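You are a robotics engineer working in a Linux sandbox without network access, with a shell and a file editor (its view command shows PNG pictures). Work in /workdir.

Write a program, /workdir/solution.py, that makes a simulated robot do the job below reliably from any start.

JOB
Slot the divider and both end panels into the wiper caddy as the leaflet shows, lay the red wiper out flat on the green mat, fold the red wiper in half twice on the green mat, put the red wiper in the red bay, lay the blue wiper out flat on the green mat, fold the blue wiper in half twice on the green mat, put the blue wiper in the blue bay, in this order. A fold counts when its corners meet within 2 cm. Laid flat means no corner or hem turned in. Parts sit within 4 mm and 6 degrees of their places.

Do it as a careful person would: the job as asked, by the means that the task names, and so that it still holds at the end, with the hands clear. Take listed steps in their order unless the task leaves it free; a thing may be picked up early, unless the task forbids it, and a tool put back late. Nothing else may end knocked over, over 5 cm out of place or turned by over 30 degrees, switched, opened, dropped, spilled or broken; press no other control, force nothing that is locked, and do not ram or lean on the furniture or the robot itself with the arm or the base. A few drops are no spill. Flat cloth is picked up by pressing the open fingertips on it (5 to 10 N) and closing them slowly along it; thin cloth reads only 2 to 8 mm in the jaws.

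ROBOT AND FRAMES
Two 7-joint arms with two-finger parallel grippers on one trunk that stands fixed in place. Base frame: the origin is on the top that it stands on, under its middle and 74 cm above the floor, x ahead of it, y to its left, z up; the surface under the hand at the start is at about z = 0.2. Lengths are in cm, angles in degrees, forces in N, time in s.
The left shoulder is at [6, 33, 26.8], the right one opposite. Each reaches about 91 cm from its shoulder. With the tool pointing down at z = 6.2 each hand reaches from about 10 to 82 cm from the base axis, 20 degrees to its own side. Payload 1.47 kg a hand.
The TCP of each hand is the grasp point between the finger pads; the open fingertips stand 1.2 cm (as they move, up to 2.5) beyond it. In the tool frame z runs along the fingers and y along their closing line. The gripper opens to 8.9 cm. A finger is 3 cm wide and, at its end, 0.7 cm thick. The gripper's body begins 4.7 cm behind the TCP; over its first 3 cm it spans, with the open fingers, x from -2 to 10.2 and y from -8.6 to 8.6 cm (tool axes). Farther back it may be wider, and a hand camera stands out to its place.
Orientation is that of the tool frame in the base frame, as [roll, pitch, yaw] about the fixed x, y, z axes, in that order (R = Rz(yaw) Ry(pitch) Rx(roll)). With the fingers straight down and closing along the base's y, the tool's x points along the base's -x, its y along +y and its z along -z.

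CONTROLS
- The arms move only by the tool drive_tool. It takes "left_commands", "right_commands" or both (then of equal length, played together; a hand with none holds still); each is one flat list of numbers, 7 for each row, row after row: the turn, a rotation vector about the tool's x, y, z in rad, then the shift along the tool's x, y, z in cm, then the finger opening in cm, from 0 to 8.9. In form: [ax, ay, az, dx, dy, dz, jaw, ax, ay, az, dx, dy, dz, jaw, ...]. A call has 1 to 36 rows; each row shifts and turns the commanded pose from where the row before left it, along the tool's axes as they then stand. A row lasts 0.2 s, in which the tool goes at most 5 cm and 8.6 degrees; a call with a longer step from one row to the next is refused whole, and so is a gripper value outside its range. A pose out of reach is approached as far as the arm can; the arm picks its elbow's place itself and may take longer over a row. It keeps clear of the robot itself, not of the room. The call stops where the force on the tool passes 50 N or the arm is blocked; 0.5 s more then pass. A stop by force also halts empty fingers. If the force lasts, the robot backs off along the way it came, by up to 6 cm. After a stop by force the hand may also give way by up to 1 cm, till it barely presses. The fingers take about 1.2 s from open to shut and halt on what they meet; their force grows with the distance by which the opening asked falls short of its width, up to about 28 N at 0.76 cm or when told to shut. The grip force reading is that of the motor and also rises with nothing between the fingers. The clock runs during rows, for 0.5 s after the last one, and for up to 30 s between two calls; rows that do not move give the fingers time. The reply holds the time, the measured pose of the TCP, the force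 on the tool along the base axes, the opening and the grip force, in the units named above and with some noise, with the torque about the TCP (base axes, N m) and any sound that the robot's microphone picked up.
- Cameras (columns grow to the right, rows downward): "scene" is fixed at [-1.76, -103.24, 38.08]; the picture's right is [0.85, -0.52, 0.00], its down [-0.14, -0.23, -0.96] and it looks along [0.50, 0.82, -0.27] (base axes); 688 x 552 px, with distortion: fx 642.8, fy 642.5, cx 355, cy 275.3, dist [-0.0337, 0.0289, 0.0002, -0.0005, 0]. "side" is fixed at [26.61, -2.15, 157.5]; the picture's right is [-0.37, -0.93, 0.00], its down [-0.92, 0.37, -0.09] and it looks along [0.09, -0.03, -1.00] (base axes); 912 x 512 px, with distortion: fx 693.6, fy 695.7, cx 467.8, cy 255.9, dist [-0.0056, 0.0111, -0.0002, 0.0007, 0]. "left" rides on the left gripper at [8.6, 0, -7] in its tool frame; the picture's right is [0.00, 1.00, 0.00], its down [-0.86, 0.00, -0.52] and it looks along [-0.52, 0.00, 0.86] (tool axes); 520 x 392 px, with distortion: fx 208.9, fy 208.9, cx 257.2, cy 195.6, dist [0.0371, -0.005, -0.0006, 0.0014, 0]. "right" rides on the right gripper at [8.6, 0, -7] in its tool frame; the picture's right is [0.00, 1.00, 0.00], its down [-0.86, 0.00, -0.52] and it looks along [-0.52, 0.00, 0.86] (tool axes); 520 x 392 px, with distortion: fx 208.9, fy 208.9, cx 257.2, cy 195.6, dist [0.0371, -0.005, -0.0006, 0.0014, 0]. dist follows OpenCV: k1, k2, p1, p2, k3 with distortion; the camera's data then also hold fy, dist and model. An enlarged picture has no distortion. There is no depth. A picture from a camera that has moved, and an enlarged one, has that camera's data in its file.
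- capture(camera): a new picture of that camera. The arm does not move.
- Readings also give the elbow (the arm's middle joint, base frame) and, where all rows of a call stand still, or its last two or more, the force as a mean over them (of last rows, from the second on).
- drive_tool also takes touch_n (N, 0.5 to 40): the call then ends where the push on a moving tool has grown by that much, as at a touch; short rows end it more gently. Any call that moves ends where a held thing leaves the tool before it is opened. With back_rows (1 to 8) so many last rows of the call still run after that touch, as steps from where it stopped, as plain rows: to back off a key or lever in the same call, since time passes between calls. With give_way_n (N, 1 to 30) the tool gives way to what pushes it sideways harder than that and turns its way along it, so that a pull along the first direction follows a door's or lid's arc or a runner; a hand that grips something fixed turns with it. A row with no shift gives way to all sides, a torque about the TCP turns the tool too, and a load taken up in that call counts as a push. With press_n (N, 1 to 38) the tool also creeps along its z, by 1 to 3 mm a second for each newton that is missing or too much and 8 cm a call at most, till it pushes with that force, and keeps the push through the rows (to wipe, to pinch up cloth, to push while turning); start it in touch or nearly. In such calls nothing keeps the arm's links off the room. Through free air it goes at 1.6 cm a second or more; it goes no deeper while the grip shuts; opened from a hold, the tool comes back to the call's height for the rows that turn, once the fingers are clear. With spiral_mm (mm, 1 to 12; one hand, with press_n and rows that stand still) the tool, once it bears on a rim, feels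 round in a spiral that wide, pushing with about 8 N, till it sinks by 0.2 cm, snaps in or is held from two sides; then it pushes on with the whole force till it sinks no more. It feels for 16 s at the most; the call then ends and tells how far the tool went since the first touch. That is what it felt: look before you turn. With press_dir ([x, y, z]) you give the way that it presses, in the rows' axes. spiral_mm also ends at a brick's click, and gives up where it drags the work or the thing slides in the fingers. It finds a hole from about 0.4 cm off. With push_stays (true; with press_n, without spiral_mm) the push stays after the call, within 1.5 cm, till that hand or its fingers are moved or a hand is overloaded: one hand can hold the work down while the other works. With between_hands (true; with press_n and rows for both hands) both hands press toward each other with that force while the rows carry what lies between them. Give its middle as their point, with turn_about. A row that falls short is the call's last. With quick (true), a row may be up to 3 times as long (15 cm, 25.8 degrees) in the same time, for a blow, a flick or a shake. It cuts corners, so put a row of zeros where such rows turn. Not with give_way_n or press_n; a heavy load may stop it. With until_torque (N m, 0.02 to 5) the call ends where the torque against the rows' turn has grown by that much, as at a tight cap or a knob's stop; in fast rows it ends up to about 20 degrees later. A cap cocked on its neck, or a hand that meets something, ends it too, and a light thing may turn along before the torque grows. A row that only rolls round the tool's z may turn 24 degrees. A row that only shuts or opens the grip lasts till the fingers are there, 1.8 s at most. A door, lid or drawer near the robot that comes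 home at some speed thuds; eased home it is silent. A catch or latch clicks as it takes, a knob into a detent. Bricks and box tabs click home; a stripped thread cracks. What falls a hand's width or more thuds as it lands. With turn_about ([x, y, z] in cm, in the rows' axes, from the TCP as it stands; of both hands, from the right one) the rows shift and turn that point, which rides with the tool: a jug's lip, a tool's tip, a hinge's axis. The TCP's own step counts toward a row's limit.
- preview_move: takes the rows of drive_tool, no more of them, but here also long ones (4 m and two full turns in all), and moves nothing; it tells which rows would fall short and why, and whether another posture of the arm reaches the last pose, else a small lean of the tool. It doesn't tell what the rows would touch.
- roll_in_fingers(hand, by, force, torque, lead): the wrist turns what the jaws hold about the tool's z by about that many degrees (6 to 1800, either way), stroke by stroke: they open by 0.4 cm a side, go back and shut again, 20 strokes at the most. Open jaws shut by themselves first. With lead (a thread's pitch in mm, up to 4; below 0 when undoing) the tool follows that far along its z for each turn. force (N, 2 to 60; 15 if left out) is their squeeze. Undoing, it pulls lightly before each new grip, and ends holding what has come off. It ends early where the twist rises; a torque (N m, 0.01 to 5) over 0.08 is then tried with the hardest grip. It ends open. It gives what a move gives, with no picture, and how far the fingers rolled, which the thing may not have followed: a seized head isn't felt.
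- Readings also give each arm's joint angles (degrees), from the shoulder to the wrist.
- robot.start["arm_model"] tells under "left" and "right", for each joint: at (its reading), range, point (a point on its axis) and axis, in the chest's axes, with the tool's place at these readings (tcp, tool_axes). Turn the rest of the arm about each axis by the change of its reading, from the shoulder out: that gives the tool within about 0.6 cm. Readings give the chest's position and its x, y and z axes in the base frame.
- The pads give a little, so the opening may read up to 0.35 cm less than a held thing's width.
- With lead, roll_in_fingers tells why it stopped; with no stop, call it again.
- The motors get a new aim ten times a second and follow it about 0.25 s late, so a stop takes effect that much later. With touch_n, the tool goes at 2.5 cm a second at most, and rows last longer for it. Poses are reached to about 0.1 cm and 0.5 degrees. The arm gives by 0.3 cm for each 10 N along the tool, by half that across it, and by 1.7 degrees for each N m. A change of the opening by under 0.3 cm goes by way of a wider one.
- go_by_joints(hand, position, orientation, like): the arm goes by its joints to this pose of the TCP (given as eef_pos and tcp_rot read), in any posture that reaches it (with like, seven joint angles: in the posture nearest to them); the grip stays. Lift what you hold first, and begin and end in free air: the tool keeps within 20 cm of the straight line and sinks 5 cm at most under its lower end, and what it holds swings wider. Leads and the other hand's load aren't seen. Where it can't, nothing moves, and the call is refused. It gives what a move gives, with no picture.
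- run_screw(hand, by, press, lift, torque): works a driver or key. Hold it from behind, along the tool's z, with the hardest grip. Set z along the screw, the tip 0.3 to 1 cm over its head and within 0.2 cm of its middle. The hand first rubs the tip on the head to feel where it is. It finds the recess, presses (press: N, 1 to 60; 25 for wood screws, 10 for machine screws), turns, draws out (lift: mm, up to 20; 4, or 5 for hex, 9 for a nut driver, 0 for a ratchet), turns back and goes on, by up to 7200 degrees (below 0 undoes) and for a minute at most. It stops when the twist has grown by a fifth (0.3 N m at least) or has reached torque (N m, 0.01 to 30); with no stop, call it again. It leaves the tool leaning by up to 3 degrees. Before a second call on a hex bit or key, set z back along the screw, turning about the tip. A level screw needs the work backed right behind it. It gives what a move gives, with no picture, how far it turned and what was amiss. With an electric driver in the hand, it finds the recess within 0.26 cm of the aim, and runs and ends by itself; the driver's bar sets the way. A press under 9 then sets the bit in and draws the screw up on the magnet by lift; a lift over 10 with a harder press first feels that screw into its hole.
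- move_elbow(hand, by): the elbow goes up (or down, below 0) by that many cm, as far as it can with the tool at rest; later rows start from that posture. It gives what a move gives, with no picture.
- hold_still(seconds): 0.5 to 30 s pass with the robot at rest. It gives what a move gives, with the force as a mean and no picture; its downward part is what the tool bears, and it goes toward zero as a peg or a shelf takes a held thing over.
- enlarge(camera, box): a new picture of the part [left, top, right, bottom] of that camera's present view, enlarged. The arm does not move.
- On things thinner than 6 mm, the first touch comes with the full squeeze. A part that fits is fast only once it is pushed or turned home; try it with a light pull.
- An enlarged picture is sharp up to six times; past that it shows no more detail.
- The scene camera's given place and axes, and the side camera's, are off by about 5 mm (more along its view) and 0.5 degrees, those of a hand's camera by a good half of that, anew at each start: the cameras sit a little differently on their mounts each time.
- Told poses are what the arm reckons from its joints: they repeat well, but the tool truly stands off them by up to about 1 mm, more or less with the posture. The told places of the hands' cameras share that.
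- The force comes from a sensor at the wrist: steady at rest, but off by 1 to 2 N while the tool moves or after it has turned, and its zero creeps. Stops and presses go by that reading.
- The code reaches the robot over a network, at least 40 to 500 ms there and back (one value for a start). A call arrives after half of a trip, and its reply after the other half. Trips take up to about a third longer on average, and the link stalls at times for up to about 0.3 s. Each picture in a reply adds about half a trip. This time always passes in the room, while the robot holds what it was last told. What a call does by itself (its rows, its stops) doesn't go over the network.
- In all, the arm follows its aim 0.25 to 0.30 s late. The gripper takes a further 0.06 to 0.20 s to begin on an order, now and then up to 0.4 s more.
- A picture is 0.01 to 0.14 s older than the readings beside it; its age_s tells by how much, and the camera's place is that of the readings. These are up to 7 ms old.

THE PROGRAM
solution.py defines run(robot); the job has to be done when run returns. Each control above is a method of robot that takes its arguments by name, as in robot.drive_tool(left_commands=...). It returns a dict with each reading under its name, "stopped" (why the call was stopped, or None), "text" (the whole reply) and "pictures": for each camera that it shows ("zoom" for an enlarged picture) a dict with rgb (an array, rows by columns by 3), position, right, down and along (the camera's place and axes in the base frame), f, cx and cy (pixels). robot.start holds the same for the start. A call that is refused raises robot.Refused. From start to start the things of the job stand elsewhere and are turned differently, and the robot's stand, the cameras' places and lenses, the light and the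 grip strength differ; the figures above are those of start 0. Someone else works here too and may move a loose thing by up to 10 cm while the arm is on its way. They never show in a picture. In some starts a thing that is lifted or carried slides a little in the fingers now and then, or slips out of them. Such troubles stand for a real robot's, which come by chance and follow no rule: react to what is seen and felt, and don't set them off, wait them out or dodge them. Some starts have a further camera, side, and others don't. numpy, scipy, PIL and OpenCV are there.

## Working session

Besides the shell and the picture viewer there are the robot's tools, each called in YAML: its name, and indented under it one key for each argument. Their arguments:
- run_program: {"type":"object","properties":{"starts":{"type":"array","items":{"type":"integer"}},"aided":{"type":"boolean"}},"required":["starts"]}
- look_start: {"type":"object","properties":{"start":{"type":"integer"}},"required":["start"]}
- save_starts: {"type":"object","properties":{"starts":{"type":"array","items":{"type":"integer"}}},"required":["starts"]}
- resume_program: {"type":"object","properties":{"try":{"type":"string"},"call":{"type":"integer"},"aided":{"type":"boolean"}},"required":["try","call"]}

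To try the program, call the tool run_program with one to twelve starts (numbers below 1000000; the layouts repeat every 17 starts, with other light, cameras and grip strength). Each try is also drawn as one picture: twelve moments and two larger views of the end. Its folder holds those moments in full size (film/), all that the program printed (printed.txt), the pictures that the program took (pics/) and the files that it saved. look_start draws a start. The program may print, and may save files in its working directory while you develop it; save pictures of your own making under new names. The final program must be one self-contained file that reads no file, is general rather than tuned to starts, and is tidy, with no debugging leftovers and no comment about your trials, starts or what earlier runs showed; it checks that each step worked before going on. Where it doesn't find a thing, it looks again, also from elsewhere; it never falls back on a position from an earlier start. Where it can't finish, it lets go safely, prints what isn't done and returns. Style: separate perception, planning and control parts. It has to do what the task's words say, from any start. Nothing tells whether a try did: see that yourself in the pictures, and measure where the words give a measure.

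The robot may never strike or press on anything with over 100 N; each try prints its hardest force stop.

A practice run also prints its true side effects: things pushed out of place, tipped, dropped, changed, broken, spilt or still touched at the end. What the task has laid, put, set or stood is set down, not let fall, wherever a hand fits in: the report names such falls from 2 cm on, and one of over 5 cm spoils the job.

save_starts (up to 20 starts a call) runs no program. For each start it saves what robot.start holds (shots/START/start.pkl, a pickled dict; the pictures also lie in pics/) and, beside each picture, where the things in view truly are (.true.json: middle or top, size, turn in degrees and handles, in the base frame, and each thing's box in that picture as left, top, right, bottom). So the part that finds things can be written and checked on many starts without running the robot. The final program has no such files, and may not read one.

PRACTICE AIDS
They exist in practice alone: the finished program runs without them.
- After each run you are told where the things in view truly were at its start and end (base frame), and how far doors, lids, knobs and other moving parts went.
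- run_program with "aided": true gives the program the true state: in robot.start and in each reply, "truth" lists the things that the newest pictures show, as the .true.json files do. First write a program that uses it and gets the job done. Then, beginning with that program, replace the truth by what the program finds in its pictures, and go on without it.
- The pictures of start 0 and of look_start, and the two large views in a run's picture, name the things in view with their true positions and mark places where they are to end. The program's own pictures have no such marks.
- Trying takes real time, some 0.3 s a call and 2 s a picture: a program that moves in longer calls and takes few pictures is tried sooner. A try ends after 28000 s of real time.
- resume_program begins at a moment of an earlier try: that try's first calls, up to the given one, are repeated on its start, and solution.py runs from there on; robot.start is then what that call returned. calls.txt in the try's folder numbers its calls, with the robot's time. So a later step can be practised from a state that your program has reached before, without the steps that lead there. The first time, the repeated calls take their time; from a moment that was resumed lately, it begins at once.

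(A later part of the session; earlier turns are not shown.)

```bash
cd /workdir; cat src/e_plan.py | head -420
```

```text
# ---------------------------------------------------------------- planning: reach and room

TRAVEL_HEIGHT, PERCH_HEIGHT = 15.0, 34.0
MOST_TWIST, ARMS_APART = 163.0, 2.4
TIP_ON_CLOTH = 2.9
LOOK_PITCH = 12.0


def azimuth(hand, xy):
    return float(heading(np.asarray(xy[:2]) - SHOULDER[hand]))


def wound(hand, xy, yaw):
    """The count of a yaw that lies in the middle turn of the wrist at a place."""
    middle = azimuth(hand, xy) + 180 * SIDE[hand]
    return middle + wrap(yaw - middle)


def winding(hand, p):
    """The angle of the wrist's last joint at a pose, with the arm in its natural posture."""
    return SIDE[hand] * (p[3] - azimuth(hand, p)) - 180


def twist(hand, p):
    return abs(winding(hand, p))


def natural_posture(hand, p):
    return [-SIDE[hand] * azimuth(hand, p), -30.0, 0.0, 140.0, 0.0, 70.0, winding(hand, p)]


def strain(hand, p):
    """By how much a pose is too far (above 0) or too near (below 0) for the arm."""
    finger = attitude(p).apply([0, 0, 1.0])
    wrist = p[:3] - 26.9 * finger - lift(SHOULDER[hand], 26.8)
    sideways = wrist - (wrist @ finger) * finger
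    far = norm(wrist - 7.6 * unit(sideways)) - 62.5
    return max(far, 0.0) + min(norm(wrist[:2]) - 19.0, norm(wrist) - 23.0, 0.0)


def eased(hand, p):
    """The pose, leaned toward or away from the shoulder as far as the arm needs."""
    q = p.copy()
    for _ in range(15):
        excess = strain(hand, q)
        if excess == 0:
            break
        q[4:6] += leaning(along(azimuth(hand, p)), -3 * np.sign(excess))
    return q


def hand_points(p):
    """Points on the outside of the hand."""
    tip, body = p[6] / 2 + 0.7, 6.3 + 0.26 * p[6]
    half = [(1.5, tip, 2.4), (-1.5, tip, 2.4), (1.8, tip + 2.6, -1.5), (-1.8, tip + 2.6, -1.5),
            (2, body, -4.7), (-2, body, -4.7), (10.2, 2.5, -4.7), (12, 2.5, -8),
            (4, 6.5, -12), (-4, 6.5, -12), (7, 7, -24), (-7, 7, -24)]
    return p[:3] + attitude(p).apply([(x, y * s, z) for x, y, z in half for s in (-1, 1)])


def arm_balls(hand, p):
    """Centres and radii of balls that enclose the hand, the wrist and half of the forearm."""
    body, shoulder = 3.0 + 0.26 * p[6], lift(SHOULDER[hand], 26.8)
    balls = np.array([(0, 0, 0, 1.6 + p[6] / 2), (0, body, -6.5, 3.4), (0, -body, -6.5, 3.4), (4.5, 0, -7, 3.2),
                      (9, 0, -7.5, 3.2), (0, 0, -13, 5.2), (0, 0, -19, 5.2), (0, 0, -25, 5.2)])
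    centres = p[:3] + attitude(p).apply(balls[:, :3])
    finger, back = unit(p[:3] - centres[-1]), shoulder - centres[-1]
    wrist = centres[-1] + 7.6 * unit(back - (back @ finger) * finger)
    elbow = (wrist + shoulder) / 2 + [0, 0, np.sqrt(max(0.0, 32.5 ** 2 - norm(wrist - shoulder) ** 2 / 4))]
    return np.vstack([centres, wrist + np.outer([0, 0.25, 0.5], elbow - wrist)]), np.append(balls[:, 3], [5.5] * 3)


def clearance(poses):
    """The least distance between the two arms at these poses."""
    (a, ra), (b, rb) = (arm_balls(hand, poses[hand]) for hand in HANDS)
    return (norm(a[:, None] - b) - ra[:, None] - rb).min()


def fouls(p, points, margin=0.4):
    """Whether any of the points lies in the hand."""
    x, y, z = attitude(p).inv().apply(points - p[:3]).T
    tip = p[6] / 2 + 0.7
    half = np.interp(-z, [-2.5, 1.5, 4.7], [tip, tip + 2.6, 6.3 + 0.26 * p[6]])
    body = (z < 2.5 + margin) & (np.abs(x) < 2 + margin) & (np.abs(y) < half + margin)
    return bool((body | ((z < margin - 4.7) & (x > 0) & (x < 12) & (np.abs(y) < 2.5 + margin))).any())


@dataclass
class Table:
    """What is known of the work place."""
    caddy: Frame = None
    mat: Mat = None
    sighted: dict = field(default_factory=dict)

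    def in_leaflet(self, points, margin=0.6):
        local = self.mat.frame.into(points[..., :2])
        behind = local[..., 0] - self.mat.depth(local[..., 1]) - LEAFLET_SLOPE * points[..., 2]
        return ((behind > -margin) & (points[..., 2] < LEAFLET_TOP + margin)
                & (local[..., 1] > LEAFLET_SPAN[0]) & (local[..., 1] < LEAFLET_SPAN[1]))

    def in_caddy(self, points, margin=0.6):
        local = np.abs(self.caddy.into(points[..., :2]))
        height = np.where(local[..., 0] > SLOT_PITCH - 2, CADDY_FLOOR + PANEL_HEIGHT["end panel"], CADDY_RIM)
        return (local < CADDY_HALF + margin).all(-1) & (points[..., 2] < height + margin)

    def roomy(self, p, caddy=True):
        """Whether the hand at this pose is clear of the leaflet and the caddy."""
        points = hand_points(p)
        return not ((self.mat and self.in_leaflet(points).any())
                    or (caddy and self.caddy and self.in_caddy(points).any()))

    def beside_caddy(self, xy):
        """Whether loose things of the job may lie at a place."""
        local = self.caddy.into(xy)
        return ((local[..., 1] > CADDY_HALF[1] + 1) & (local[..., 0] > -42) & (local[..., 0] < 32)
                & ~self.in_leaflet(lift(xy, 0.0), margin=0.0))

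    def free_span(self):
        """The free stretch of the mat along its y."""
        wall = self.mat.frame.into(self.caddy.out([[-CADDY_HALF[0], CADDY_HALF[1]], CADDY_HALF]))
        return wall[:, 1].max(), 0.0

    def spot(self, width=WIPER):
        """Where a wiper is to lie open, as nearly between the arms as can be, and half the mat's depth there."""
        low, high = self.free_span()
        y = max(min(self.mat.frame.into([30.0, 0.0])[1], high - width / 2 - 1.5), low + 22.5)
        depth = min(self.mat.depth(y - WIPER / 2), self.mat.depth(y + WIPER / 2))
        return Frame(self.mat.frame.out([depth / 2, y]), self.mat.frame.angle), depth / 2

    def on_mat(self, outline):
        """The share of an outline's area that lies on the mat."""
        local = self.mat.frame.into(outline.points)
        return area_of(np.clip(local, [0.0, -np.inf], [np.inf, 0.0])) / area_of(local)

    def bay(self, colour, turn=0.0):
        return Frame(self.caddy.out([BAY_AT[colour], 0.0]), self.caddy.angle + turn)

    def suits(self, hand, poses):
        """Whether the hand has room at all of the poses, and its wrist the turn."""
        return all(self.roomy(p) and twist(hand, p) < MOST_TWIST for p in poses)


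def viewpoint(hand, target, height, yaw):
    """A pose from which the hand's camera looks down on a place, from aside if the arm needs that."""
    back = -along(azimuth(hand, target))
    upright = attitude(pose(target, 0, yaw, OPEN, leaning(along(yaw), LOOK_PITCH)))
    for aside in (0, 4, -4, 8, -8, 12, -12, 16, 20, 25, 30, 35):
        rotation = Rotation.from_rotvec(lift(leaning(back, np.degrees(np.arctan2(aside, height))), 0), degrees=True) * upright
        position = lift(target + aside * back, height) - rotation.apply(CAMERA_AT)
        p = pose_from(position, rotation, pose(target, 0, wound(hand, position, yaw), OPEN))
        if strain(hand, p) == 0:
            break
    return p


def resting(hand, turn=0.0):
    xy = SHOULDER[hand] + [26.0, 21.0 * SIDE[hand]]
    return pose(xy, 32.0, azimuth(hand, xy) + (180 + turn) * SIDE[hand], OPEN)


def outside(hand, p, radius):
    """The pose, moved away from the arm's base till it is at least so far from it."""
    offset = p[:2] - SHOULDER[hand]
    return moved(p, max(0.0, radius - norm(offset)) * unit(offset))


def perches(poses):
    """Poses in free air near the present ones, far enough apart for the arms to change their posture."""
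    places = {hand: SHOULDER[hand] + np.clip(norm(p[:2] - SHOULDER[hand]), 28, 44) * along(azimuth(hand, p))
              for hand, p in poses.items()}
    lack = max(0.0, 36.0 - (places["left"][1] - places["right"][1])) / 2
    high = {hand: outside(hand, pose(places[hand] + [0.0, SIDE[hand] * lack], PERCH_HEIGHT, 0.0, p[6]), 28.0)
            for hand, p in poses.items()}
    return {hand: wound_like(hand, high[hand], p) for hand, p in poses.items()}


def wound_like(hand, p, other):
    """The pose, turned so that the wrist is wound as at another one."""
    return pose(p, p[2], other[3] + azimuth(hand, p) - azimuth(hand, other), p[6], p[4:6])


def route(hand, start, goal, height=TRAVEL_HEIGHT, aside=0.0):
    """Up, out to the arm's own side if asked, round its base and down: always six poses."""
    up, over = moved(start, z=max(start[2], height)), moved(goal, z=max(goal[2], height))
    radius = min(norm(up[:2] - SHOULDER[hand]), norm(over[:2] - SHOULDER[hand]), 30.0)
    away, beside = (outside(hand, moved(p, (0.0, SIDE[hand] * aside)), radius) for p in (up, over))
    for p, near in ((away, up), (beside, over)):
        p[3] += azimuth(hand, p) - azimuth(hand, near) if twist(hand, p) > max(160, twist(hand, near)) else 0.0
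    return [up, away, outside(hand, (away + beside) / 2, radius), beside, over, goal]


# ---------------------------------------------------------------- planning: panels

SLOTS = (("divider", 0.0), ("end panel", SLOT_PITCH), ("end panel", -SLOT_PITCH))
GRIP_DEPTH = {"divider": 0.5, "end panel": 2.0}
PANEL_JAW, CARRY_OVER = 3.0, 9.8
PANEL_HOLDS = ((0, 0.0), (12, 0.0), (-12, 0.0), (24, 1.2), (-20, -0.8), (34, 2.2), (12, 4.5), (24, 5.0), (36, 5.5),
               (-12, -4.5), (48, 6.5))


def panel_grip(hand, panel, flip, pitch, offset):
    yaw = wound(hand, panel.frame.origin, panel.frame.angle + flip)
    depth = GRIP_DEPTH[panel.kind] * (1.0 if pitch < 30 else 0.6)
    return pose(panel.frame.origin + offset * along(yaw), panel.top - depth, yaw, PANEL_JAW, leaning(along(yaw), pitch))


def seated(table, kind, slot):
    return Panel(kind, Frame(table.caddy.out([slot, 0.0]), table.caddy.angle + 90), CADDY_FLOOR)


def way_into_slot(place, goal, end):
    """Dip one lower corner of the panel into the slot, draw it up to the wall, level the panel and lower it."""
    u = end * along(goal.frame.angle)
    corner, rim, way = lift(goal.frame.origin + PANEL_HALF * u, goal.floor), CADDY_RIM - CADDY_FLOOR, []
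    for angle, slide, height in ((6, -0.35, rim + 1.0), (6, -0.35, rim - 0.6), (6, 0.18, rim - 0.6),
                                 (0, 0.2, rim - 0.6), (0, 0.0, rim - 0.9), (0, 0.0, -1.0)):
        turn = Rotation.from_rotvec(lift(leaning(u, angle), 0), degrees=True)
        position = corner + turn.apply(place[:3] - corner) + lift(slide * u, height)
        way.append(pose_from(position, turn * attitude(place), moved(place, jaw=0.0)))
    return way


def set_aside(table, panel, others):
    """The panel as it would stand at the freest place of the mat."""
    mat, (low, high) = table.mat.frame, table.free_span()
    places = [Panel(panel.kind, Frame(mat.out([x, y]), mat.angle + turn))
              for x in (11.0, 17.0) for y in np.arange(low + 12, high - 8, 4.0) for turn in (0, 90)]
    return max(places, key=lambda place: min(15.0, *map(place.distance, others)) - norm(place.frame.origin - panel.frame.origin) / 20)


def transfers(table, panel, goal, others):
    """Ways to take a panel to a goal, as (hand, flip at the pick, flip at the goal, pitch, offset), easiest first."""
    ways = []
    for hand, take, put, (pitch, offset) in itertools.product(HANDS, (0, 180), (0, 180), PANEL_HOLDS):
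        ends = panel_grip(hand, panel, take, pitch, offset), panel_grip(hand, goal, put, pitch, offset)
        if (all(table.roomy(p, caddy=False) and twist(hand, p) < 160 and abs(strain(hand, p)) < 4 for p in ends)
                and not any(fouls(ends[0], other.ridge()) for other in others)):
            cost = (abs(pitch) / 6 + abs(offset) / 2 + abs(ends[0][3] - ends[1][3]) / 90 + 3 * (hand == "left")
                    + sum(abs(strain(hand, p)) + max(0, twist(hand, p) - 110) / 15 for p in ends))
            ways.append((cost, (hand, take, put, pitch, offset)))
    return [way for _, way in sorted(ways, key=lambda way: way[0])]


# ---------------------------------------------------------------- planning: holding and stroking cloth

TIP = 2.5
PINCH_INSET = 1.8
HEM_PINCH, TIP_PINCH = (4.2, 3.0), (4.4, 3.3)
STROKE_JAW, STROKE_INSET = 0.4, 2.9


def fingertips_at(hand, xy, z, yaw, jaw, tilt=(0.0, 0.0)):
    """A pose, leaned as far as the arm needs, with the fingertips where an upright hand would have them."""
    p = eased(hand, pose(xy, z, yaw, jaw, tilt))
    p[:3] -= TIP * (attitude(p).apply([0, 0, 1.0]) + [0, 0, 1])
    p[2] += np.sin(np.radians(norm(p[4:6])))
    return p


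@dataclass
class Pinch:
    """Where the jaws shut on a wiper, which way its edge lies from there, and how far off that is.
    The hand leans away from the other one by its splay, and turns by its skew once the wiper is up."""
    place: np.ndarray
    outward: np.ndarray
    width: float
    depth: float
    splay: float = 0.0
    skew: float = 0.0


def hem_pinch(point, u, inward, size, inset=PINCH_INSET, splay=0.0):
    return Pinch(point + inset * u + size[1] * inward, -inward, *size, splay)


def tip_pinch(tip):
    return Pinch(tip.point + TIP_PINCH[1] * tip.inward, -tip.inward, *TIP_PINCH)


def on_one_layer(pinch, tip, surface, deeper):
    """The pinch, moved in from a square tip till no edge runs under the fingers, so that it takes one layer only."""
    if abs(tip.angle - 90) > 16 or tip.roughness > 0.3:
        return pinch
    reach = pinch.width / 2 + 0.5

    def cost(shift):
        under = patch(pinch.place + shift * tip.inward, pinch.outward, (-reach, reach), (-1.4, 1.4))
        return max(surface.clutter(under), 0.06) + shift / 40

    return replace(pinch, place=pinch.place + min(np.arange(deeper, 6.1, 0.75), key=cost) * tip.inward)


def pair_pinches(first, second, is_hem, surface, deeper):
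    """Pinches at two tips: across the hem between them at a square corner, else across the tip."""
    u, pinches = unit(second.point - first.point), []
    for tip, arm, side in ((first, first.forward, 1), (second, second.backward, -1)):
        square = is_hem and tip.angle > 68 and arm @ u * side > 0.87
        pinch = hem_pinch(tip.point, arm, side * across(arm), HEM_PINCH) if square else tip_pinch(tip)
        pinch.skew = float(wrap(heading(u) - 90 - heading(pinch.outward))) if is_hem else 0.0
        pinches.append(on_one_layer(pinch, tip, surface, deeper))
    return pinches


@dataclass
class Hold:
    """Both hands on one edge of a wiper. Its frame has y along that edge."""
    frame: Frame
    pinches: dict
    yaws: dict
    spread: float = 0.0

    def offset(self, hand):
        y = self.frame.into(self.pinches[hand].place)[1]
        return y + np.sign(y) * self.spread

    def turn(self, frame):
        return wrap(frame.angle - self.frame.angle)

    def pose(self, hand, frame, x, z, lean=0.0, raised=1.0, jaw=0.0):
        pinch, y = self.pinches[hand], self.offset(hand)
        yaw = self.yaws[hand] + self.turn(frame) + raised * pinch.skew
        tilt = leaning(along(yaw), np.sign(y * along(yaw) @ frame.axes[1]) * pinch.splay) + leaning(frame.axes[0], lean)
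        return fingertips_at(hand, frame.out([x, y]), z, yaw, jaw, tilt)

    def paths(self, frame, way):
        """The hands' paths that take the held edge through (x, z) or (x, z, lean) in a frame."""
        return {hand: [self.pose(hand, frame, *stage) for stage in way] for hand in HANDS}

    def grips(self):
        return {hand: self.pose(hand, self.frame, 0.0, TIP_ON_CLOTH, raised=0.0, jaw=pinch.width) for hand, pinch in self.pinches.items()}

    def fits(self, table):
        """Whether the hands have room at the grips, and reach them with no more lean than is meant."""
        grips = self.grips()
        return (all(abs(norm(p[4:6]) - abs(self.pinches[hand].splay)) < 0.6 and table.suits(hand, [p]) for hand, p in grips.items())
                and clearance(grips) > ARMS_APART)

    def lifting(self, frame, x, lean=0.0):
        """From the pinch to hanging free over a place."""
        between = Frame((self.frame.origin + frame.origin) / 2, self.frame.angle + self.turn(frame) / 2)
        stages = (self.frame, 0.0, 7.0, 0.0, 0.0), (between, 0.0, 18.0, 0.0, 0.5), (frame, 0.0, 30.0), (frame, x, 30.0, lean)
        return {hand: [self.pose(hand, *stage) for stage in stages] for hand in HANDS}

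    def outward(self, frame):
        return {hand: along(heading(pinch.outward) + self.turn(frame)) for hand, pinch in self.pinches.items()}

    def gap(self):
        return abs(self.offset("left") - self.offset("right"))


def holds(frame, pinches):
    """The holds with these pinches, those with the cameras outboard first."""
    options = []
    for hand, pinch in pinches.items():
        outboard = frame.angle - 90 * np.sign(frame.into(pinch.place)[1])
        yaws = [wound(hand, frame.origin, heading(pinch.outward) + flip) for flip in (90, -90)]
        options.append(sorted(yaws, key=lambda yaw: max(100, abs(wrap(yaw + pinch.skew - outboard))) + twist(hand, pose(frame.origin, 0, yaw, 0)) / 9))
    return [Hold(frame, pinches, dict(zip(pinches, yaws))) for yaws in itertools.product(*options)]


def stroking_ways(table, strokes, at):
    """Each hand's poses at the start and the end of one or two strokes (start, shift), easiest first."""
    def choices(hand, start, shift):
        for turn in range(0, 360, 45):
            yaw = wound(hand, start, table.mat.frame.angle + turn)
            path = [fingertips_at(hand, xy, TIP_ON_CLOTH, yaw, STROKE_JAW) for xy in (start, start + shift)]
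            if table.suits(hand, path) and all(strain(hand, p) == 0 and norm(p[4:6]) < 16 for p in path):
                cost = abs(yaw - at[hand][3]) / 60 + max(0, twist(hand, path[0]) - 110) / 15 + sum(norm(p[4:6]) for p in path) / 5
                yield cost + norm(start - SHOULDER[hand]) / 10, hand, path

    options = []
    for hands in itertools.permutations(HANDS, len(strokes)):
        for chosen in itertools.product(*(choices(hand, *stroke) for hand, stroke in zip(hands, strokes))):
            paths = {hand: path for _, hand, path in chosen}
            gap = min(clearance({hand: paths[hand][k] for hand in HANDS}) for k in (0, 1)) if len(paths) > 1 else 6.0
            if gap > 3.0:
                options.append((sum(cost for cost, _, _ in chosen) - min(gap, 6.0), paths))
    return [paths for _, paths in sorted(options, key=lambda option: option[0])[:4]]


# ---------------------------------------------------------------- planning: laying a wiper flat

SPLAYS = ((0, 0), (12, 0), (0, 12), (12, 12), (21, 0), (0, 21), (21, -9), (-9, 21), (19, 19))


@dataclass
class Progress:
    """What has been tried on a wiper that is to lie flat."""
    trail: np.ndarray = None
    hung_from: str = None
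    slides: int = 0
    hem_lays: int = 0
    setbacks: int = 0

    def laid(self, trail, hung_from):
        self.trail, self.hung_from, self.slides, self.setbacks = trail, hung_from, 0, 0
        self.hem_lays = self.hem_lays + 1 if hung_from == "hem" else 0


def lies_flat(table, outline, sheet, slides):
    """Whether a wiper lies flat and on the mat; what slides do not take out any more is a mere ripple."""
    return (sheet.fault < (1.0 if slides < 2 else 1.35) and table.on_mat(outline) > (0.97 if slides < 3 else 0.93)
            and abs(sheet.frame.angle - table.mat.frame.angle) < 20)


def slides_for(table, sheet, past):
    """Slides (leading side, shift) that roll out the worst hem of an open wiper or centre a flat one, best first."""
    spot, room = table.spot()
    if not sheet.open or abs(sheet.frame.angle - spot.angle) > 20:
        return []
    outward = along(sheet.frame.angle + np.array([270.0, 0.0, 90.0, 180.0]))
    (x, y), (wall, edge) = spot.into(sheet.points).T, np.array(table.free_span()) - table.mat.frame.into(spot.origin)[1]
    free = y.min() - wall - 6.0, room - 0.4 - x.max(), edge + 1.0 - y.max(), x.min() + room + 4.0
    home = np.array([0.3 - x.mean(), min(0.0, edge - 1.0 - y.max()) + max(0.0, wall + 7.0 - y.min())]) @ spot.axes
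    if sheet.fault < (1.0 if past.slides < 2 else 1.35):
        wanted = [(int((outward @ home).argmax()), (outward @ home).max())]
    else:
        suspect = sheet.rucks + sheet.dents / 40 - (0 if past.trail is None else 0.012 * outward @ past.trail)
```

```bash
cd /workdir; sed -n 420,622p src/e_plan.py
```

```text
        suspect = sheet.rucks + sheet.dents / 40 - (0 if past.trail is None else 0.012 * outward @ past.trail)
        worst = int(suspect.argmax())
        lack = WIPER - min(norm(sheet.points[k] - sheet.points[k - 1]) for k in (worst, worst - 2))
        wanted = [((worst + 2) % 4, np.clip(2 * lack + 1.5, 3.0, 7.0)), (worst, 3.5)]
    slides = []
    for (side, amount), part in itertools.product(wanted, (1.0, 0.7)):
        length, sideways = part * min(amount, free[side]), across(outward[side])
        if length > min(1.6, 0.6 * amount) and length > 0.5:
            slides.append((side, length * outward[side] + np.clip(home @ sideways, -length / 4, length / 4) * sideways))
    return slides


def slide_strokes(sheet, side, shift):
    """Strokes that draw a wiper along by the corners of one side, parting a little to keep that side straight."""
    first, second = sheet.corners[side], sheet.corners[(side + 1) % 4]
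    apart = 0.12 * norm(shift) * unit(second.point - first.point)
    return [(corner.point + STROKE_INSET * corner.inward, shift + way) for corner, way in ((first, -apart), (second, apart))]


def abreast(table, pinches, angle):
    """The holds that come side by side when turned to an angle, each with the way that their edge then faces."""
    found = []
    for splays, direction in itertools.product(SPLAYS, (1, -1)):
        right, left = (replace(pinch, splay=splay) for pinch, splay in zip(pinches[::direction], splays))
        turn = float(wrap(heading(left.place - right.place) - 90 - angle))
        if abs(turn) < 105 and norm(left.place - right.place) > 9:
            frame = Frame((left.place + right.place) / 2, angle + turn)
            found += [(abs(turn) - 15 * direction + 2 * np.abs(splays).sum(), hold, direction)
                      for hold in holds(frame, {"left": left, "right": right}) if hold.fits(table)]
    return [option[1:] for option in sorted(found, key=lambda option: option[0])]


def laying_ways(room, direction, is_hem):
    """Ways (x, z, lean) to lower a hanging wiper and draw it along the mat, longest drag first."""
    length = WIPER - HEM_PINCH[1]
    if direction > 0:
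        end = room - 2.5 if is_hem else 5.5
        styles = [(room - 4 - length - drag, end, lean, -16.0 * is_hem) for drag, lean in ((4, 8), (4, 22), (1, 22), (-2, 30))]
    else:
        land = 1.2 - room
        styles = [(land, land + length + drag, 0.0, 0.0) for drag in (4.5, 2.5, 0.5, -2.5)]
    return [[(direction * x, z, lean) for x, z, lean in
             ((land, 30.0, first), (land, 26.5, first), (land + 4, 24.0, first), (end - 2.5, 9.0, last),
              (end, 6.0, last), (end, 3.4, last))] for land, end, first, last in styles]


def spreading_ways(table, pinches, is_hem):
    """Holds with two pinches, each with its way to lay the wiper and that way's frame, easiest first."""
    spot, room = table.spot(WIPER if is_hem else 1.4 * WIPER)
    for style, (hold, direction) in itertools.product(range(4), abreast(table, pinches, spot.angle)):
        yield hold, laying_ways(room, direction if is_hem else 1, is_hem)[style], spot


def kite_way(table, hand, grip, outward, direction):
    """One hand's path that hangs a wiper from a corner and lays it out along the mat."""
    spot, _ = table.spot()
    low, _ = table.free_span()
    wall = low - table.mat.frame.into(spot.origin)[1]
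    tail, head = (wall + 3.0, wall + 39.0) if direction > 0 else (wall + 46.5, wall + 9.5)
    turn = wrap(spot.angle + 90 * direction - heading(outward))
    yaw = wound(hand, spot.origin, grip[3] + turn)
    raised = grip[:2] + [min(0.0, 0.6 * (spot.origin[0] - grip[0])), 0.0]
    way = [(grip[:2], grip[2] + 8.0, grip[3]), (raised, 30.0, grip[3]), ([spot.origin[0], raised[1]], 44.0, (grip[3] + yaw) / 2),
           (spot.out([0, tail - direction]), 44.0, yaw), (spot.out([0, tail]), 37.0, yaw),
           (spot.out([0, tail + 8 * direction]), 31.0, yaw), (spot.out([0, head - 2 * direction]), 8.0, yaw),
           (spot.out([0, head]), 6.0, yaw), (spot.out([0, head - 2 * direction]), 3.4, yaw)]
    return [eased(hand, pose(xy, z, a, 0.0)) for xy, z, a in way]


def kite_ways(table, pinch, at):
    """One hand, its grip, its path and the way that it draws the wiper out, easiest first."""
    options = []
    for hand, flip, direction in itertools.product(HANDS, (90, -90), (1, -1)):
        yaw = wound(hand, pinch.place, heading(pinch.outward) + flip)
        grip = fingertips_at(hand, pinch.place, TIP_ON_CLOTH, yaw, pinch.width)
        way = kite_way(table, hand, grip, pinch.outward, direction)
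        if strain(hand, grip) == 0 and norm(grip[4:6]) < 13 and table.suits(hand, [grip, *way]):
            cost = (abs(way[-1][3] - yaw) + abs(yaw - at[hand][3]) / 2 + 3 * norm(way[3][4:6])
                    + 10 * norm(way[-1][4:6]) + 30 * norm(grip[4:6]) + 2 * norm(pinch.place - SHOULDER[hand]))
            options.append((cost, hand, grip, way, direction * along(table.mat.frame.angle + 90)))
    return [option[1:] for option in sorted(options, key=lambda option: option[0])]


# ---------------------------------------------------------------- planning: folding and stowing

FOLD_OUT = ((0.0, 26.5), (4.0, 24.5), (14.5, 21.2), (24.7, 12.3), (16.7, 12.0))
END_PINCH, END_INSET = (4.0, 2.8), 2.1
END_SPLAYS = ((12.0, 12.0), (16.0, 9.0), (8.0, 17.0), (15.0, 15.0), (4.0, 21.0))
BAY_WAY = ((-13.0, 23.0), (-12.0, 16.0), (-4.0, 12.0), (2.0, 9.0), (4.6, 6.5), (4.0, 4.9))

# A sweep gathers an edge against the inner finger: (outer finger, inner finger, roll), measured in from that edge.
HEMS_SWEEP = ((-0.6, 4.8, 3.2), (2.4, 4.8, 5.0), (4.8, 4.8, 6.0))
CREASE_SWEEP = ((0.8, 4.8, 0.0), (2.8, 4.8, 0.0), (4.8, 4.8, 0.0))
STOW_SWEEP = ((-1.2, 4.0, 2.5), (4.0, 4.0, 5.0))


@dataclass
class Doubling:
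    """How the held end comes back over the lying one: the cloth in the fingers, the way (x, z) of the hands
    relative to where the ends meet, the opening that irons the pinch flat, and a last pull on the upper layer."""
    held: float
    way: tuple
    opening: float
    pull: float


FIRST_FOLD = Doubling(4.8, ((5.5, 10.0), (2.2, 7.0), (0.4, 5.2), (1.2, 3.4)), 4.0, 1.2)
SECOND_FOLD = Doubling(4.5, ((5.0, 9.5), (2.2, 6.6), (0.6, 4.4), (0.0, 3.4)), 5.7, 0.0)


def edge_frame(first, second):
    """The frame of the edge between two corners that follow each other, with x into the cloth."""
    return Frame((first.point + second.point) / 2, float(heading(second.point - first.point)) + 90)


def hem_holds(first, second):
    """Holds on the hem between two corners that follow each other."""
    edge, u = edge_frame(first, second), unit(second.point - first.point)
    pinches = [hem_pinch(corner.point, way, across(u), HEM_PINCH) for corner, way in ((first, u), (second, -u))]
    pinches.sort(key=lambda pinch: -pinch.place[1])
    return holds(Frame(edge.out([HEM_PINCH[1], 0.0]), edge.angle), dict(zip(HANDS, pinches)))[:3]


def first_folds(table, sheet):
    """Holds on the near hem, or else the far one, each with the frame in which the other hem is to land."""
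    spot, room = table.spot()
    near, far = hem_holds(sheet.corners[3], sheet.corners[0]), hem_holds(sheet.corners[1], sheet.corners[2])
    ways = [(near, shift - room, 0) for shift in (1.5, -0.5, 3.5, -2.5)] + [(far, room - shift, 180) for shift in (3.5, 1.2)]
    return [(hold, Frame(spot.out([x, 0.0]), spot.angle + turn)) for found, x, turn in ways for hold in found if hold.fits(table)]


def end_holds(first, second, creaseward):
    """Holds on a short end of a wiper folded once, the pinch at the hems first. The hands are close, so they lean apart."""
    edge = edge_frame(first, second)
    hems, crease = sorted((first.point, second.point), key=lambda point: point @ creaseward)
    u, inward, found = unit(crease - hems), along(edge.angle), []
    for splays, order in itertools.product(END_SPLAYS, (HANDS, HANDS[::-1])):
        pinches = [hem_pinch(point, way, inward, END_PINCH, END_INSET, splay) for point, way, splay in zip((hems, crease), (u, -u), splays)]
        found += holds(Frame(edge.out([END_PINCH[1], 0.0]), edge.angle), dict(zip(order, pinches)))[:1]
    return found


def second_folds(table, corners, creaseward):
    """Holds on either end of a wiper folded once, each with the frame in which the other end is to land."""
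    mat, (low, high) = table.mat.frame, table.free_span()
    x, middle = mat.into(np.mean([corner.point for corner in corners], 0))[0], mat.into([35.0, 0.0])[1]
    options = []
    for side, first, second in ((1, corners[2], corners[3]), (-1, corners[0], corners[1])):
        y = np.clip(middle + 12 * side, *((low + 28.0, high + 2.0) if side > 0 else (low + 1.0, high - 24.0)))
        options += [(hold, Frame(mat.out([x, y]), mat.angle - 90 * side))
                    for hold in end_holds(first, second, creaseward) if hold.fits(table)]
    return sorted(options, key=lambda option: sum(pinch.splay ** 2 for pinch in option[0].pinches.values()))


def end_sweeps(hold):
    """The hands' paths that gather both layers of the held end."""
    return {hand: [hold.pose(hand, hold.frame, (outer + inner) / 2 - pinch.depth, TIP_ON_CLOTH, -roll, jaw=inner - outer)
                   for outer, inner, roll in sweep]
            for (hand, pinch), sweep in zip(hold.pinches.items(), (HEMS_SWEEP, CREASE_SWEEP))}


def truing_strokes(outline, stacks, end, aim):
    """Strokes that bring the upper layer's corners over the lowest ones: a pull at the end, or else toward the crease."""
    strokes = []
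    for stack in stacks:
        side = np.sign(end.into(stack.lowest)[1])
        error = (stack.lowest - stack.upper) @ end.axes.T + [aim, 0.0]
        crease = end.into(outline.farthest(along(end.angle + 45 * side)).point)
        slack = 2 * max(0.0, WIPER / 2 - 0.6 - crease[0])
        if error[0] + slack > max(0.6, norm(error) - 0.3):
            amount = min(error[0] + slack, 3.0)
            strokes.append((end.out(crease - [2.4 + amount / 2, 2.4 * side]), amount * end.axes[0]))
        else:
            strokes.append((stack.upper + np.array([2.3, -2.3 * side]) @ end.axes, error @ end.axes))
    return strokes


def stowing_ways(table, colour, crease):
    """One hand, its sweep at the middle of a folded wiper's crease, its way into the bay and that way's direction."""
    outward, options = -along(crease.angle), []
    for hand, flip, side in itertools.product(HANDS, (90, -90), (90, -90)):
        yaw, bay = wound(hand, crease.origin, heading(outward) + flip), table.bay(colour, side)
        turned = wound(hand, bay.origin, bay.angle + flip)
        sweep = [fingertips_at(hand, crease.out([(outer + inner) / 2, 0.0]), TIP_ON_CLOTH, yaw, inner - outer, leaning(outward, roll))
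                 for outer, inner, roll in STOW_SWEEP]
        way = [fingertips_at(hand, crease.out([STOW_SWEEP[-1][0] - s, 0.0]), z, yaw, 0.0) for s, z in ((0.5, 6.0), (1.0, 23.0))]
        way += [fingertips_at(hand, bay.out([s, 0.0]), z, turned, 0.0) for s, z in BAY_WAY]
        if table.suits(hand, sweep) and all(twist(hand, p) < MOST_TWIST and table.roomy(p, caddy=False) for p in way):
            cost = abs(turned - yaw) + 10 * norm(way[-1][4:6]) + 10 * norm(sweep[0][4:6]) + twist(hand, way[-1]) / 4
            options.append((cost + norm(bay.origin - SHOULDER[hand]), hand, sweep, way, along(bay.angle)))
    return [option[1:] for option in sorted(options, key=lambda option: option[0])]


def unstowing_ways(table, colour):
    """One hand, its grip on a wiper in its bay and its way back to the mat; the camera stays over the divider."""
    bay, (spot, _) = table.bay(colour), table.spot()
    place = bay.out([-np.sign(BAY_AT[colour]), 0.0])
    for hand in sorted(HANDS, key=lambda hand: norm(place - SHOULDER[hand])):
        yaw = wound(hand, place, bay.angle + 180 * (BAY_AT[colour] < 0))
        grip = fingertips_at(hand, place, TIP_ON_CLOTH + CADDY_FLOOR, yaw, TIP_PINCH[0])
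        way = [eased(hand, wound_like(hand, pose(xy, z, 0.0, 0.0), grip)) for xy, z in
               ((place, 12.0), (place, 36.0), (spot.out([0.0, -6.0]), 36.0), (spot.out([0.0, -6.0]), 14.0), (spot.origin, 4.0))]
        yield hand, grip, way
```

```bash
cd /workdir; cat src/f_rig.py
```

```text
# ---------------------------------------------------------------- control: arms and cameras

ZOOM_BOX = [90, 0, 430, 256]
PINCH_PRESS, STROKE_PRESS = 7.0, 4.0


def rows_of(poses):
    rows = []
    for a, b in zip(poses, poses[1:]):
        back = attitude(a).inv()
        rows += [*(back * attitude(b)).as_rotvec(), *back.apply(b[:3] - a[:3]), np.clip(b[6], 0, OPEN)]
    return [float(value) for value in rows]


class Rig:
    """Moves the arms through poses, and takes pictures."""

    def __init__(self, robot):
        self.robot, self.reply, self.at = robot, robot.start, {}
        self.errors = {hand: np.zeros(6) for hand in HANDS}
        self.eyes = [hand for hand in ("right", "left") if is_usable(robot.start["pictures"][hand])]
        for hand in HANDS:
            self.locate(hand, min(OPEN, self.opening(hand)))

    def joints(self, hand):
        return self.reply[hand + "_joint angles"]

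    def locate(self, hand, jaw):
        """Take up where a hand is; the last joint tells how its wrist is wound."""
        yaw = azimuth(hand, self.reply[hand + "_eef_pos"]) + SIDE[hand] * (180 + self.joints(hand)[6])
        self.at[hand] = pose((0, 0), 0, yaw, jaw)
        self.at[hand] = self.measured(hand)

    def measured(self, hand):
        rotation = Rotation.from_euler("xyz", self.reply[hand + "_tcp_rot"], degrees=True)
        return pose_from(self.reply[hand + "_eef_pos"], rotation, self.at[hand])

    def opening(self, hand):
        return self.reply[hand + "_opening"]

    def wrench(self, hand):
        """The force (N) and the torque (N cm) on a tool."""
        return np.array([self.reply[hand + "_force"], 100 * np.asarray(self.reply[hand + "_moment"])])

    def holds(self, hand):
        return self.at[hand][6] == 0 and self.opening(hand) > 0.08

    def steps(self, paths, speed, turn, rows=0):
        """The paths, cut into steps that the hands take together."""
        poses = {hand: [self.at[hand]] for hand in paths}
        for goals in zip(*(np.atleast_2d(path) for path in paths.values())):
            gaps = [goal - poses[hand][-1] for hand, goal in zip(paths, goals)]
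            count = max(max(norm(gap[:3]) / speed, (abs(gap[3]) + norm(gap[4:6])) / turn, abs(gap[6]) / OPEN) for gap in gaps)
            count = max(rows, int(np.ceil(count - 1e-3)))
            for hand, gap, goal in zip(paths, gaps, goals):
                poses[hand] += [goal - gap * k / count for k in reversed(range(count))]
        return {hand: path if len(path) > 1 else path * 2 for hand, path in poses.items()}

    def apart(self, paths):
        """How near the arms come to each other on the paths; starting out from nearer than usual is allowed for."""
        poses = self.steps(paths, speed=4.0, turn=15.0)
        gaps = [clearance({**self.at, **dict(zip(poses, step))}) for step in zip(*poses.values())]
        return min(gaps) + max(0.0, ARMS_APART + 0.3 - gaps[0])

    def can(self, paths):
        """Whether the arms reach all of the paths without meeting each other."""
        if self.apart(paths) < ARMS_APART:
            return False
        poses = self.steps(paths, speed=40.0, turn=70.0)
        try:
            reply = self.robot.preview_move(**{hand + "_commands": rows_of(poses[hand][:37]) for hand in paths})
        except self.robot.Refused:
            return False
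        return "fall short" not in reply["text"]

    def move(self, paths, **options):
        """Follow the paths; tells whether a wanted touch ended the move. Only what is being carried must stay in the fingers."""
        goals = {hand: np.atleast_2d(path)[-1] for hand, path in paths.items()}
        try:
            return self.follow(paths, **options)
        except Slipped:
            if "press_n" not in options and any(goal[6] == 0 for goal in goals.values()):
                raise
            return self.follow(goals, **options)

    def follow(self, paths, speed=4.5, turn=8.0, rows=0, **options):
        if self.apart(paths) < ARMS_APART / 2:
            raise Trouble("the arms would come too close to each other")
        poses = self.steps(paths, speed, turn, rows)
        for first in range(0, len(next(iter(poses.values()))) - 1, 36):
            part = {hand: poses[hand][first:first + 37] for hand in paths}
            try:
                self.reply = self.robot.drive_tool(**{hand + "_commands": rows_of(part[hand]) for hand in part}, **options)
            except self.robot.Refused as refusal:
                raise Trouble(f"a move was refused: {refusal}") from refusal
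            stopped, missed = self.reply["stopped"], False
            for hand in part:
                self.at[hand] = part[hand][-1].copy()
                there = self.measured(hand)
                off = norm(there[:3] - self.at[hand][:3]) > 1.2 or norm(there[3:6] - self.at[hand][3:6]) > 6
                missed |= off and "press_n" not in options
                if stopped or off or "press_n" in options:
                    self.at[hand] = there
            if stopped and "left the tool" in stopped:
                raise Slipped(stopped)
            if stopped and "touch_n" in options:
                return True
            if stopped or missed:
                raise Trouble(stopped or "a pose was out of reach")
        return False

    def shift(self, hands, xy=(0.0, 0.0), dz=0.0, z=None, jaw=None, **options):
        return self.move({hand: moved(self.at[hand], xy, dz, z, jaw) for hand in hands}, **options)

    def routes(self, goals, height=TRAVEL_HEIGHT):
        """Paths to the goals: straight, or by way of each arm's own side where that keeps the arms apart."""
        options = [{hand: route(hand, self.at[hand], goal, height, aside) for hand, goal in goals.items()}
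                   for aside in (0.0, 14.0)]
        return max(options, key=lambda paths: round(min(self.apart(paths), ARMS_APART + 2), 1))

    def straighten(self, goals):
        """Bring empty arms that have drifted, or have far to turn, into their natural posture, wound for their goals."""
        hands = [hand for hand, goal in goals.items()
                 if abs(self.joints(hand)[2]) > 30 or abs(winding(hand, goal) - winding(hand, self.at[hand])) > 70]
        if not hands or any(self.at[hand][6] == 0 for hand in HANDS):
            return
        high = perches(self.at)
        self.move({hand: [moved(self.at[hand], z=max(self.at[hand][2], TRAVEL_HEIGHT)), high[hand]]
                   for hand in (HANDS if self.at["left"][1] - self.at["right"][1] < 36 else hands)})
        for hand in hands:
            p = wound_like(hand, high[hand], goals[hand])
            with contextlib.suppress(self.robot.Refused):
                self.reply = self.robot.go_by_joints(hand=hand, position=p[:3].tolist(), like=list(map(float, natural_posture(hand, p))),
                                                     orientation=attitude(p).as_euler("xyz", degrees=True).tolist())
                self.locate(hand, p[6])
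                if not self.reply["stopped"] and norm(self.at[hand] - p) < 2.0:
                    self.at[hand] = p

    def travel(self, goals, height=TRAVEL_HEIGHT):
        self.straighten(goals)
        self.move(self.routes(goals, height))

    def make_room(self, hand, places):
        """Take the other hand out of the way if it is near any of the places."""
        other = OTHER[hand]
        nearest = max(SIDE[other] * place[1] for place in [self.at[hand], *places])
        if SIDE[other] * self.at[other][1] - nearest < 30 and norm(self.at[other][:2] - resting(other)[:2]) > 3:
            self.move(self.routes({other: resting(other, np.clip(winding(other, self.at[other]), -110, 110))}))

    def prepare(self, paths):
        """Get ready to go down to where the paths begin; tells whether the hands get there and along them."""
        if len(paths) == 1:
            self.make_room(*next(iter(paths.items())))
        elif min(clearance(dict(zip(paths, step))) for step in zip(*paths.values())) < ARMS_APART:
            return False
        above = {hand: moved(path[0], dz=6.0) for hand, path in paths.items()}
        self.straighten(above)
        return self.can({hand: way + paths[hand] for hand, way in self.routes(above).items()})

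    def view(self, hand, box=ZOOM_BOX):
        if box is None:
            return View(self.robot.capture(camera=hand)["pictures"][hand], hand, self.errors[hand])
        return View(self.robot.enlarge(camera=hand, box=list(box))["pictures"]["zoom"], hand, self.errors[hand])

    def look(self, table, target, height, yaws=(0, 90, 180, 270), hands=HANDS, box=ZOOM_BOX):
        """A picture of a place from above, by the camera that gets there most easily."""
        options = []
        for hand, yaw in itertools.product([h for h in self.eyes if h in hands] or self.eyes, yaws):
            p = viewpoint(hand, np.asarray(target, float), height, yaw)
            if table.suits(hand, [p]):
                cost = (norm(p[:3] - self.at[hand][:3]) / 20 + abs(p[3] - self.at[hand][3]) / 40
                        + abs(norm(p[4:6]) - LOOK_PITCH) / 2 + max(0, twist(hand, p) - 130) / 10)
                options.append((cost, hand, p))
        for _, hand, p in sorted(options, key=lambda option: option[0]):
            self.make_room(hand, [p])
            self.straighten({hand: p})
            if self.can(self.routes({hand: p})):
                self.move(self.routes({hand: p}))
                self.shift([hand])
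                return self.view(hand, box)
        raise Trouble("no camera gets a view of the place")

    # ------------------------------------------------------------ control: panels in the fingers

    def take_panel(self, hand, grip):
        self.travel({hand: moved(grip, dz=7.0)})
        if self.move({hand: grip}, speed=1.0, touch_n=8.0):
            raise Trouble("the fingers met something at a panel")
        self.shift([hand], jaw=0.0)
        self.shift([hand], rows=2)
        if not self.holds(hand):
            raise Trouble("the fingers missed a panel")

    def release_panel(self, hand):
        self.shift([hand], jaw=2.5, rows=5)
        self.shift([hand], dz=9.0)

    def carry_panel(self, hand, goal, height):
        """Carry the held panel over to a pose and lower it there; tells whether it met something on the way down."""
        self.move({hand: route(hand, self.at[hand], goal, height)[:-1]}, speed=2.5, turn=6.0)
        self.shift([hand], rows=2)
        return self.move({hand: goal}, speed=0.5, touch_n=5.0)

    def slot_panel(self, hand, way):
        """Take the held panel along its way into a slot; tells whether it got all the way down."""
        if self.carry_panel(hand, way[0], way[-1][2] + 1.0 + CARRY_OVER) or self.move({hand: way[1]}, speed=0.3, touch_n=4.0):
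            return False
        free, bottom = self.wrench(hand), way[-1]
        self.move({hand: way[2]}, rows=4, touch_n=8.0)
        self.move({hand: way[3:5]}, turn=1.0)
        for _ in range(5):
            self.move({hand: bottom}, speed=0.4, touch_n=7.0)
            to_go = self.at[hand][2] - bottom[2] - 1.0
            if not 0.4 < to_go < 3.9:
                break
            ease = np.clip(0.02 * (self.wrench(hand) - free)[0, :2], -0.15, 0.15)
            self.shift([hand], ease, dz=0.1)
            bottom = moved(self.at[hand], z=bottom[2])
        return to_go < 0.8

    def stand_panel(self, hand, place):
        """Stand the held panel on the table again."""
        self.carry_panel(hand, moved(place, dz=3.0, jaw=0.0), place[2] + CARRY_OVER)
        self.move({hand: moved(place, dz=-1.0, jaw=0.0)}, speed=0.4, touch_n=8.0)
        self.release_panel(hand)

    # ------------------------------------------------------------ control: cloth in the fingers

    def touch_down(self, grips, force=PINCH_PRESS):
        """Set the fingertips on the cloth and press."""
        self.travel({hand: moved(p, dz=6.0) for hand, p in grips.items()})
        self.move({hand: [moved(p, dz=1.5), p] for hand, p in grips.items()}, speed=2.5, rows=2)
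        self.shift(grips, rows=3, press_n=force)

    def pinch(self, grips, outward):
        """Pinch up the cloth; a hand that comes up empty tries again a little farther in."""
        for deeper, wider in ((0.0, 0.0), (0.5, -0.6), (1.6, 1.4)):
            self.touch_down({hand: moved(p, -deeper * outward[hand], jaw=p[6] + wider) for hand, p in grips.items()})
            self.shift(grips, dz=-0.01, jaw=0.0, rows=9, press_n=PINCH_PRESS)
            grips = {hand: grips[hand] for hand in self.empty_handed(grips)}
            if not grips:
                return
            self.shift(grips, dz=2.0, jaw=3.0)
        raise Trouble("the pinch missed the cloth")

    def empty_handed(self, hands):
        """Lift a little; gives the hands that hold nothing."""
        self.shift(hands, rows=2)
        with contextlib.suppress(Trouble):
            self.shift(hands, dz=1.2, rows=3)
        return [hand for hand in hands if not self.holds(hand)]

    def sweep_up(self, paths):
        """Pinch with the inner fingers at rest, so that the outer ones push all layers of an edge up against them."""
        self.touch_down({hand: path[0] for hand, path in paths.items()})
        for stage in zip(*(path[1:] for path in paths.values())):
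            self.move({hand: moved(p, z=self.at[hand][2]) for hand, p in zip(paths, stage)}, rows=11, press_n=PINCH_PRESS)
        if self.empty_handed(paths):
            raise Trouble("the pinch missed the cloth")

    def tauten(self, most, force=2.5):
        """Draw the hands apart till the cloth between them pulls; gives how far each one went."""
        gap = self.at["left"][:2] - self.at["right"][:2]
        self.move({hand: moved(self.at[hand], SIDE[hand] * most * unit(gap)) for hand in HANDS}, speed=0.3, touch_n=force)
        if not all(self.holds(hand) for hand in HANDS):
            raise Trouble("the wiper slipped from a hand")
        return (norm(self.at["left"][:2] - self.at["right"][:2]) - norm(gap)) / 2 - 0.1

    def release_cloth(self, hands):
        self.shift(hands, jaw=3.0, rows=4)
        self.shift(hands, dz=6.0)

    def smooth_out(self, outward, width, pull):
        """Open on the mat, the inner finger at rest, so that the outer one irons the pinch flat; then draw the layer out."""
        self.shift(outward, rows=3, press_n=STROKE_PRESS)
        self.move({hand: moved(self.at[hand], way * width / 2, jaw=width) for hand, way in outward.items()},
                  rows=10, press_n=STROKE_PRESS)
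        if pull:
            self.move({hand: moved(self.at[hand], way * pull) for hand, way in outward.items()}, rows=4, press_n=STROKE_PRESS)
        self.shift(outward, dz=6.0)

    def stroke(self, paths):
        """Slide the uppermost layer of cloth with the fingertips."""
        self.touch_down({hand: start for hand, (start, _) in paths.items()}, force=STROKE_PRESS)
        self.move({hand: self.at[hand] + end - start for hand, (start, end) in paths.items()}, speed=0.5, rows=3, press_n=STROKE_PRESS)
        self.shift(paths, dz=6.0)
```

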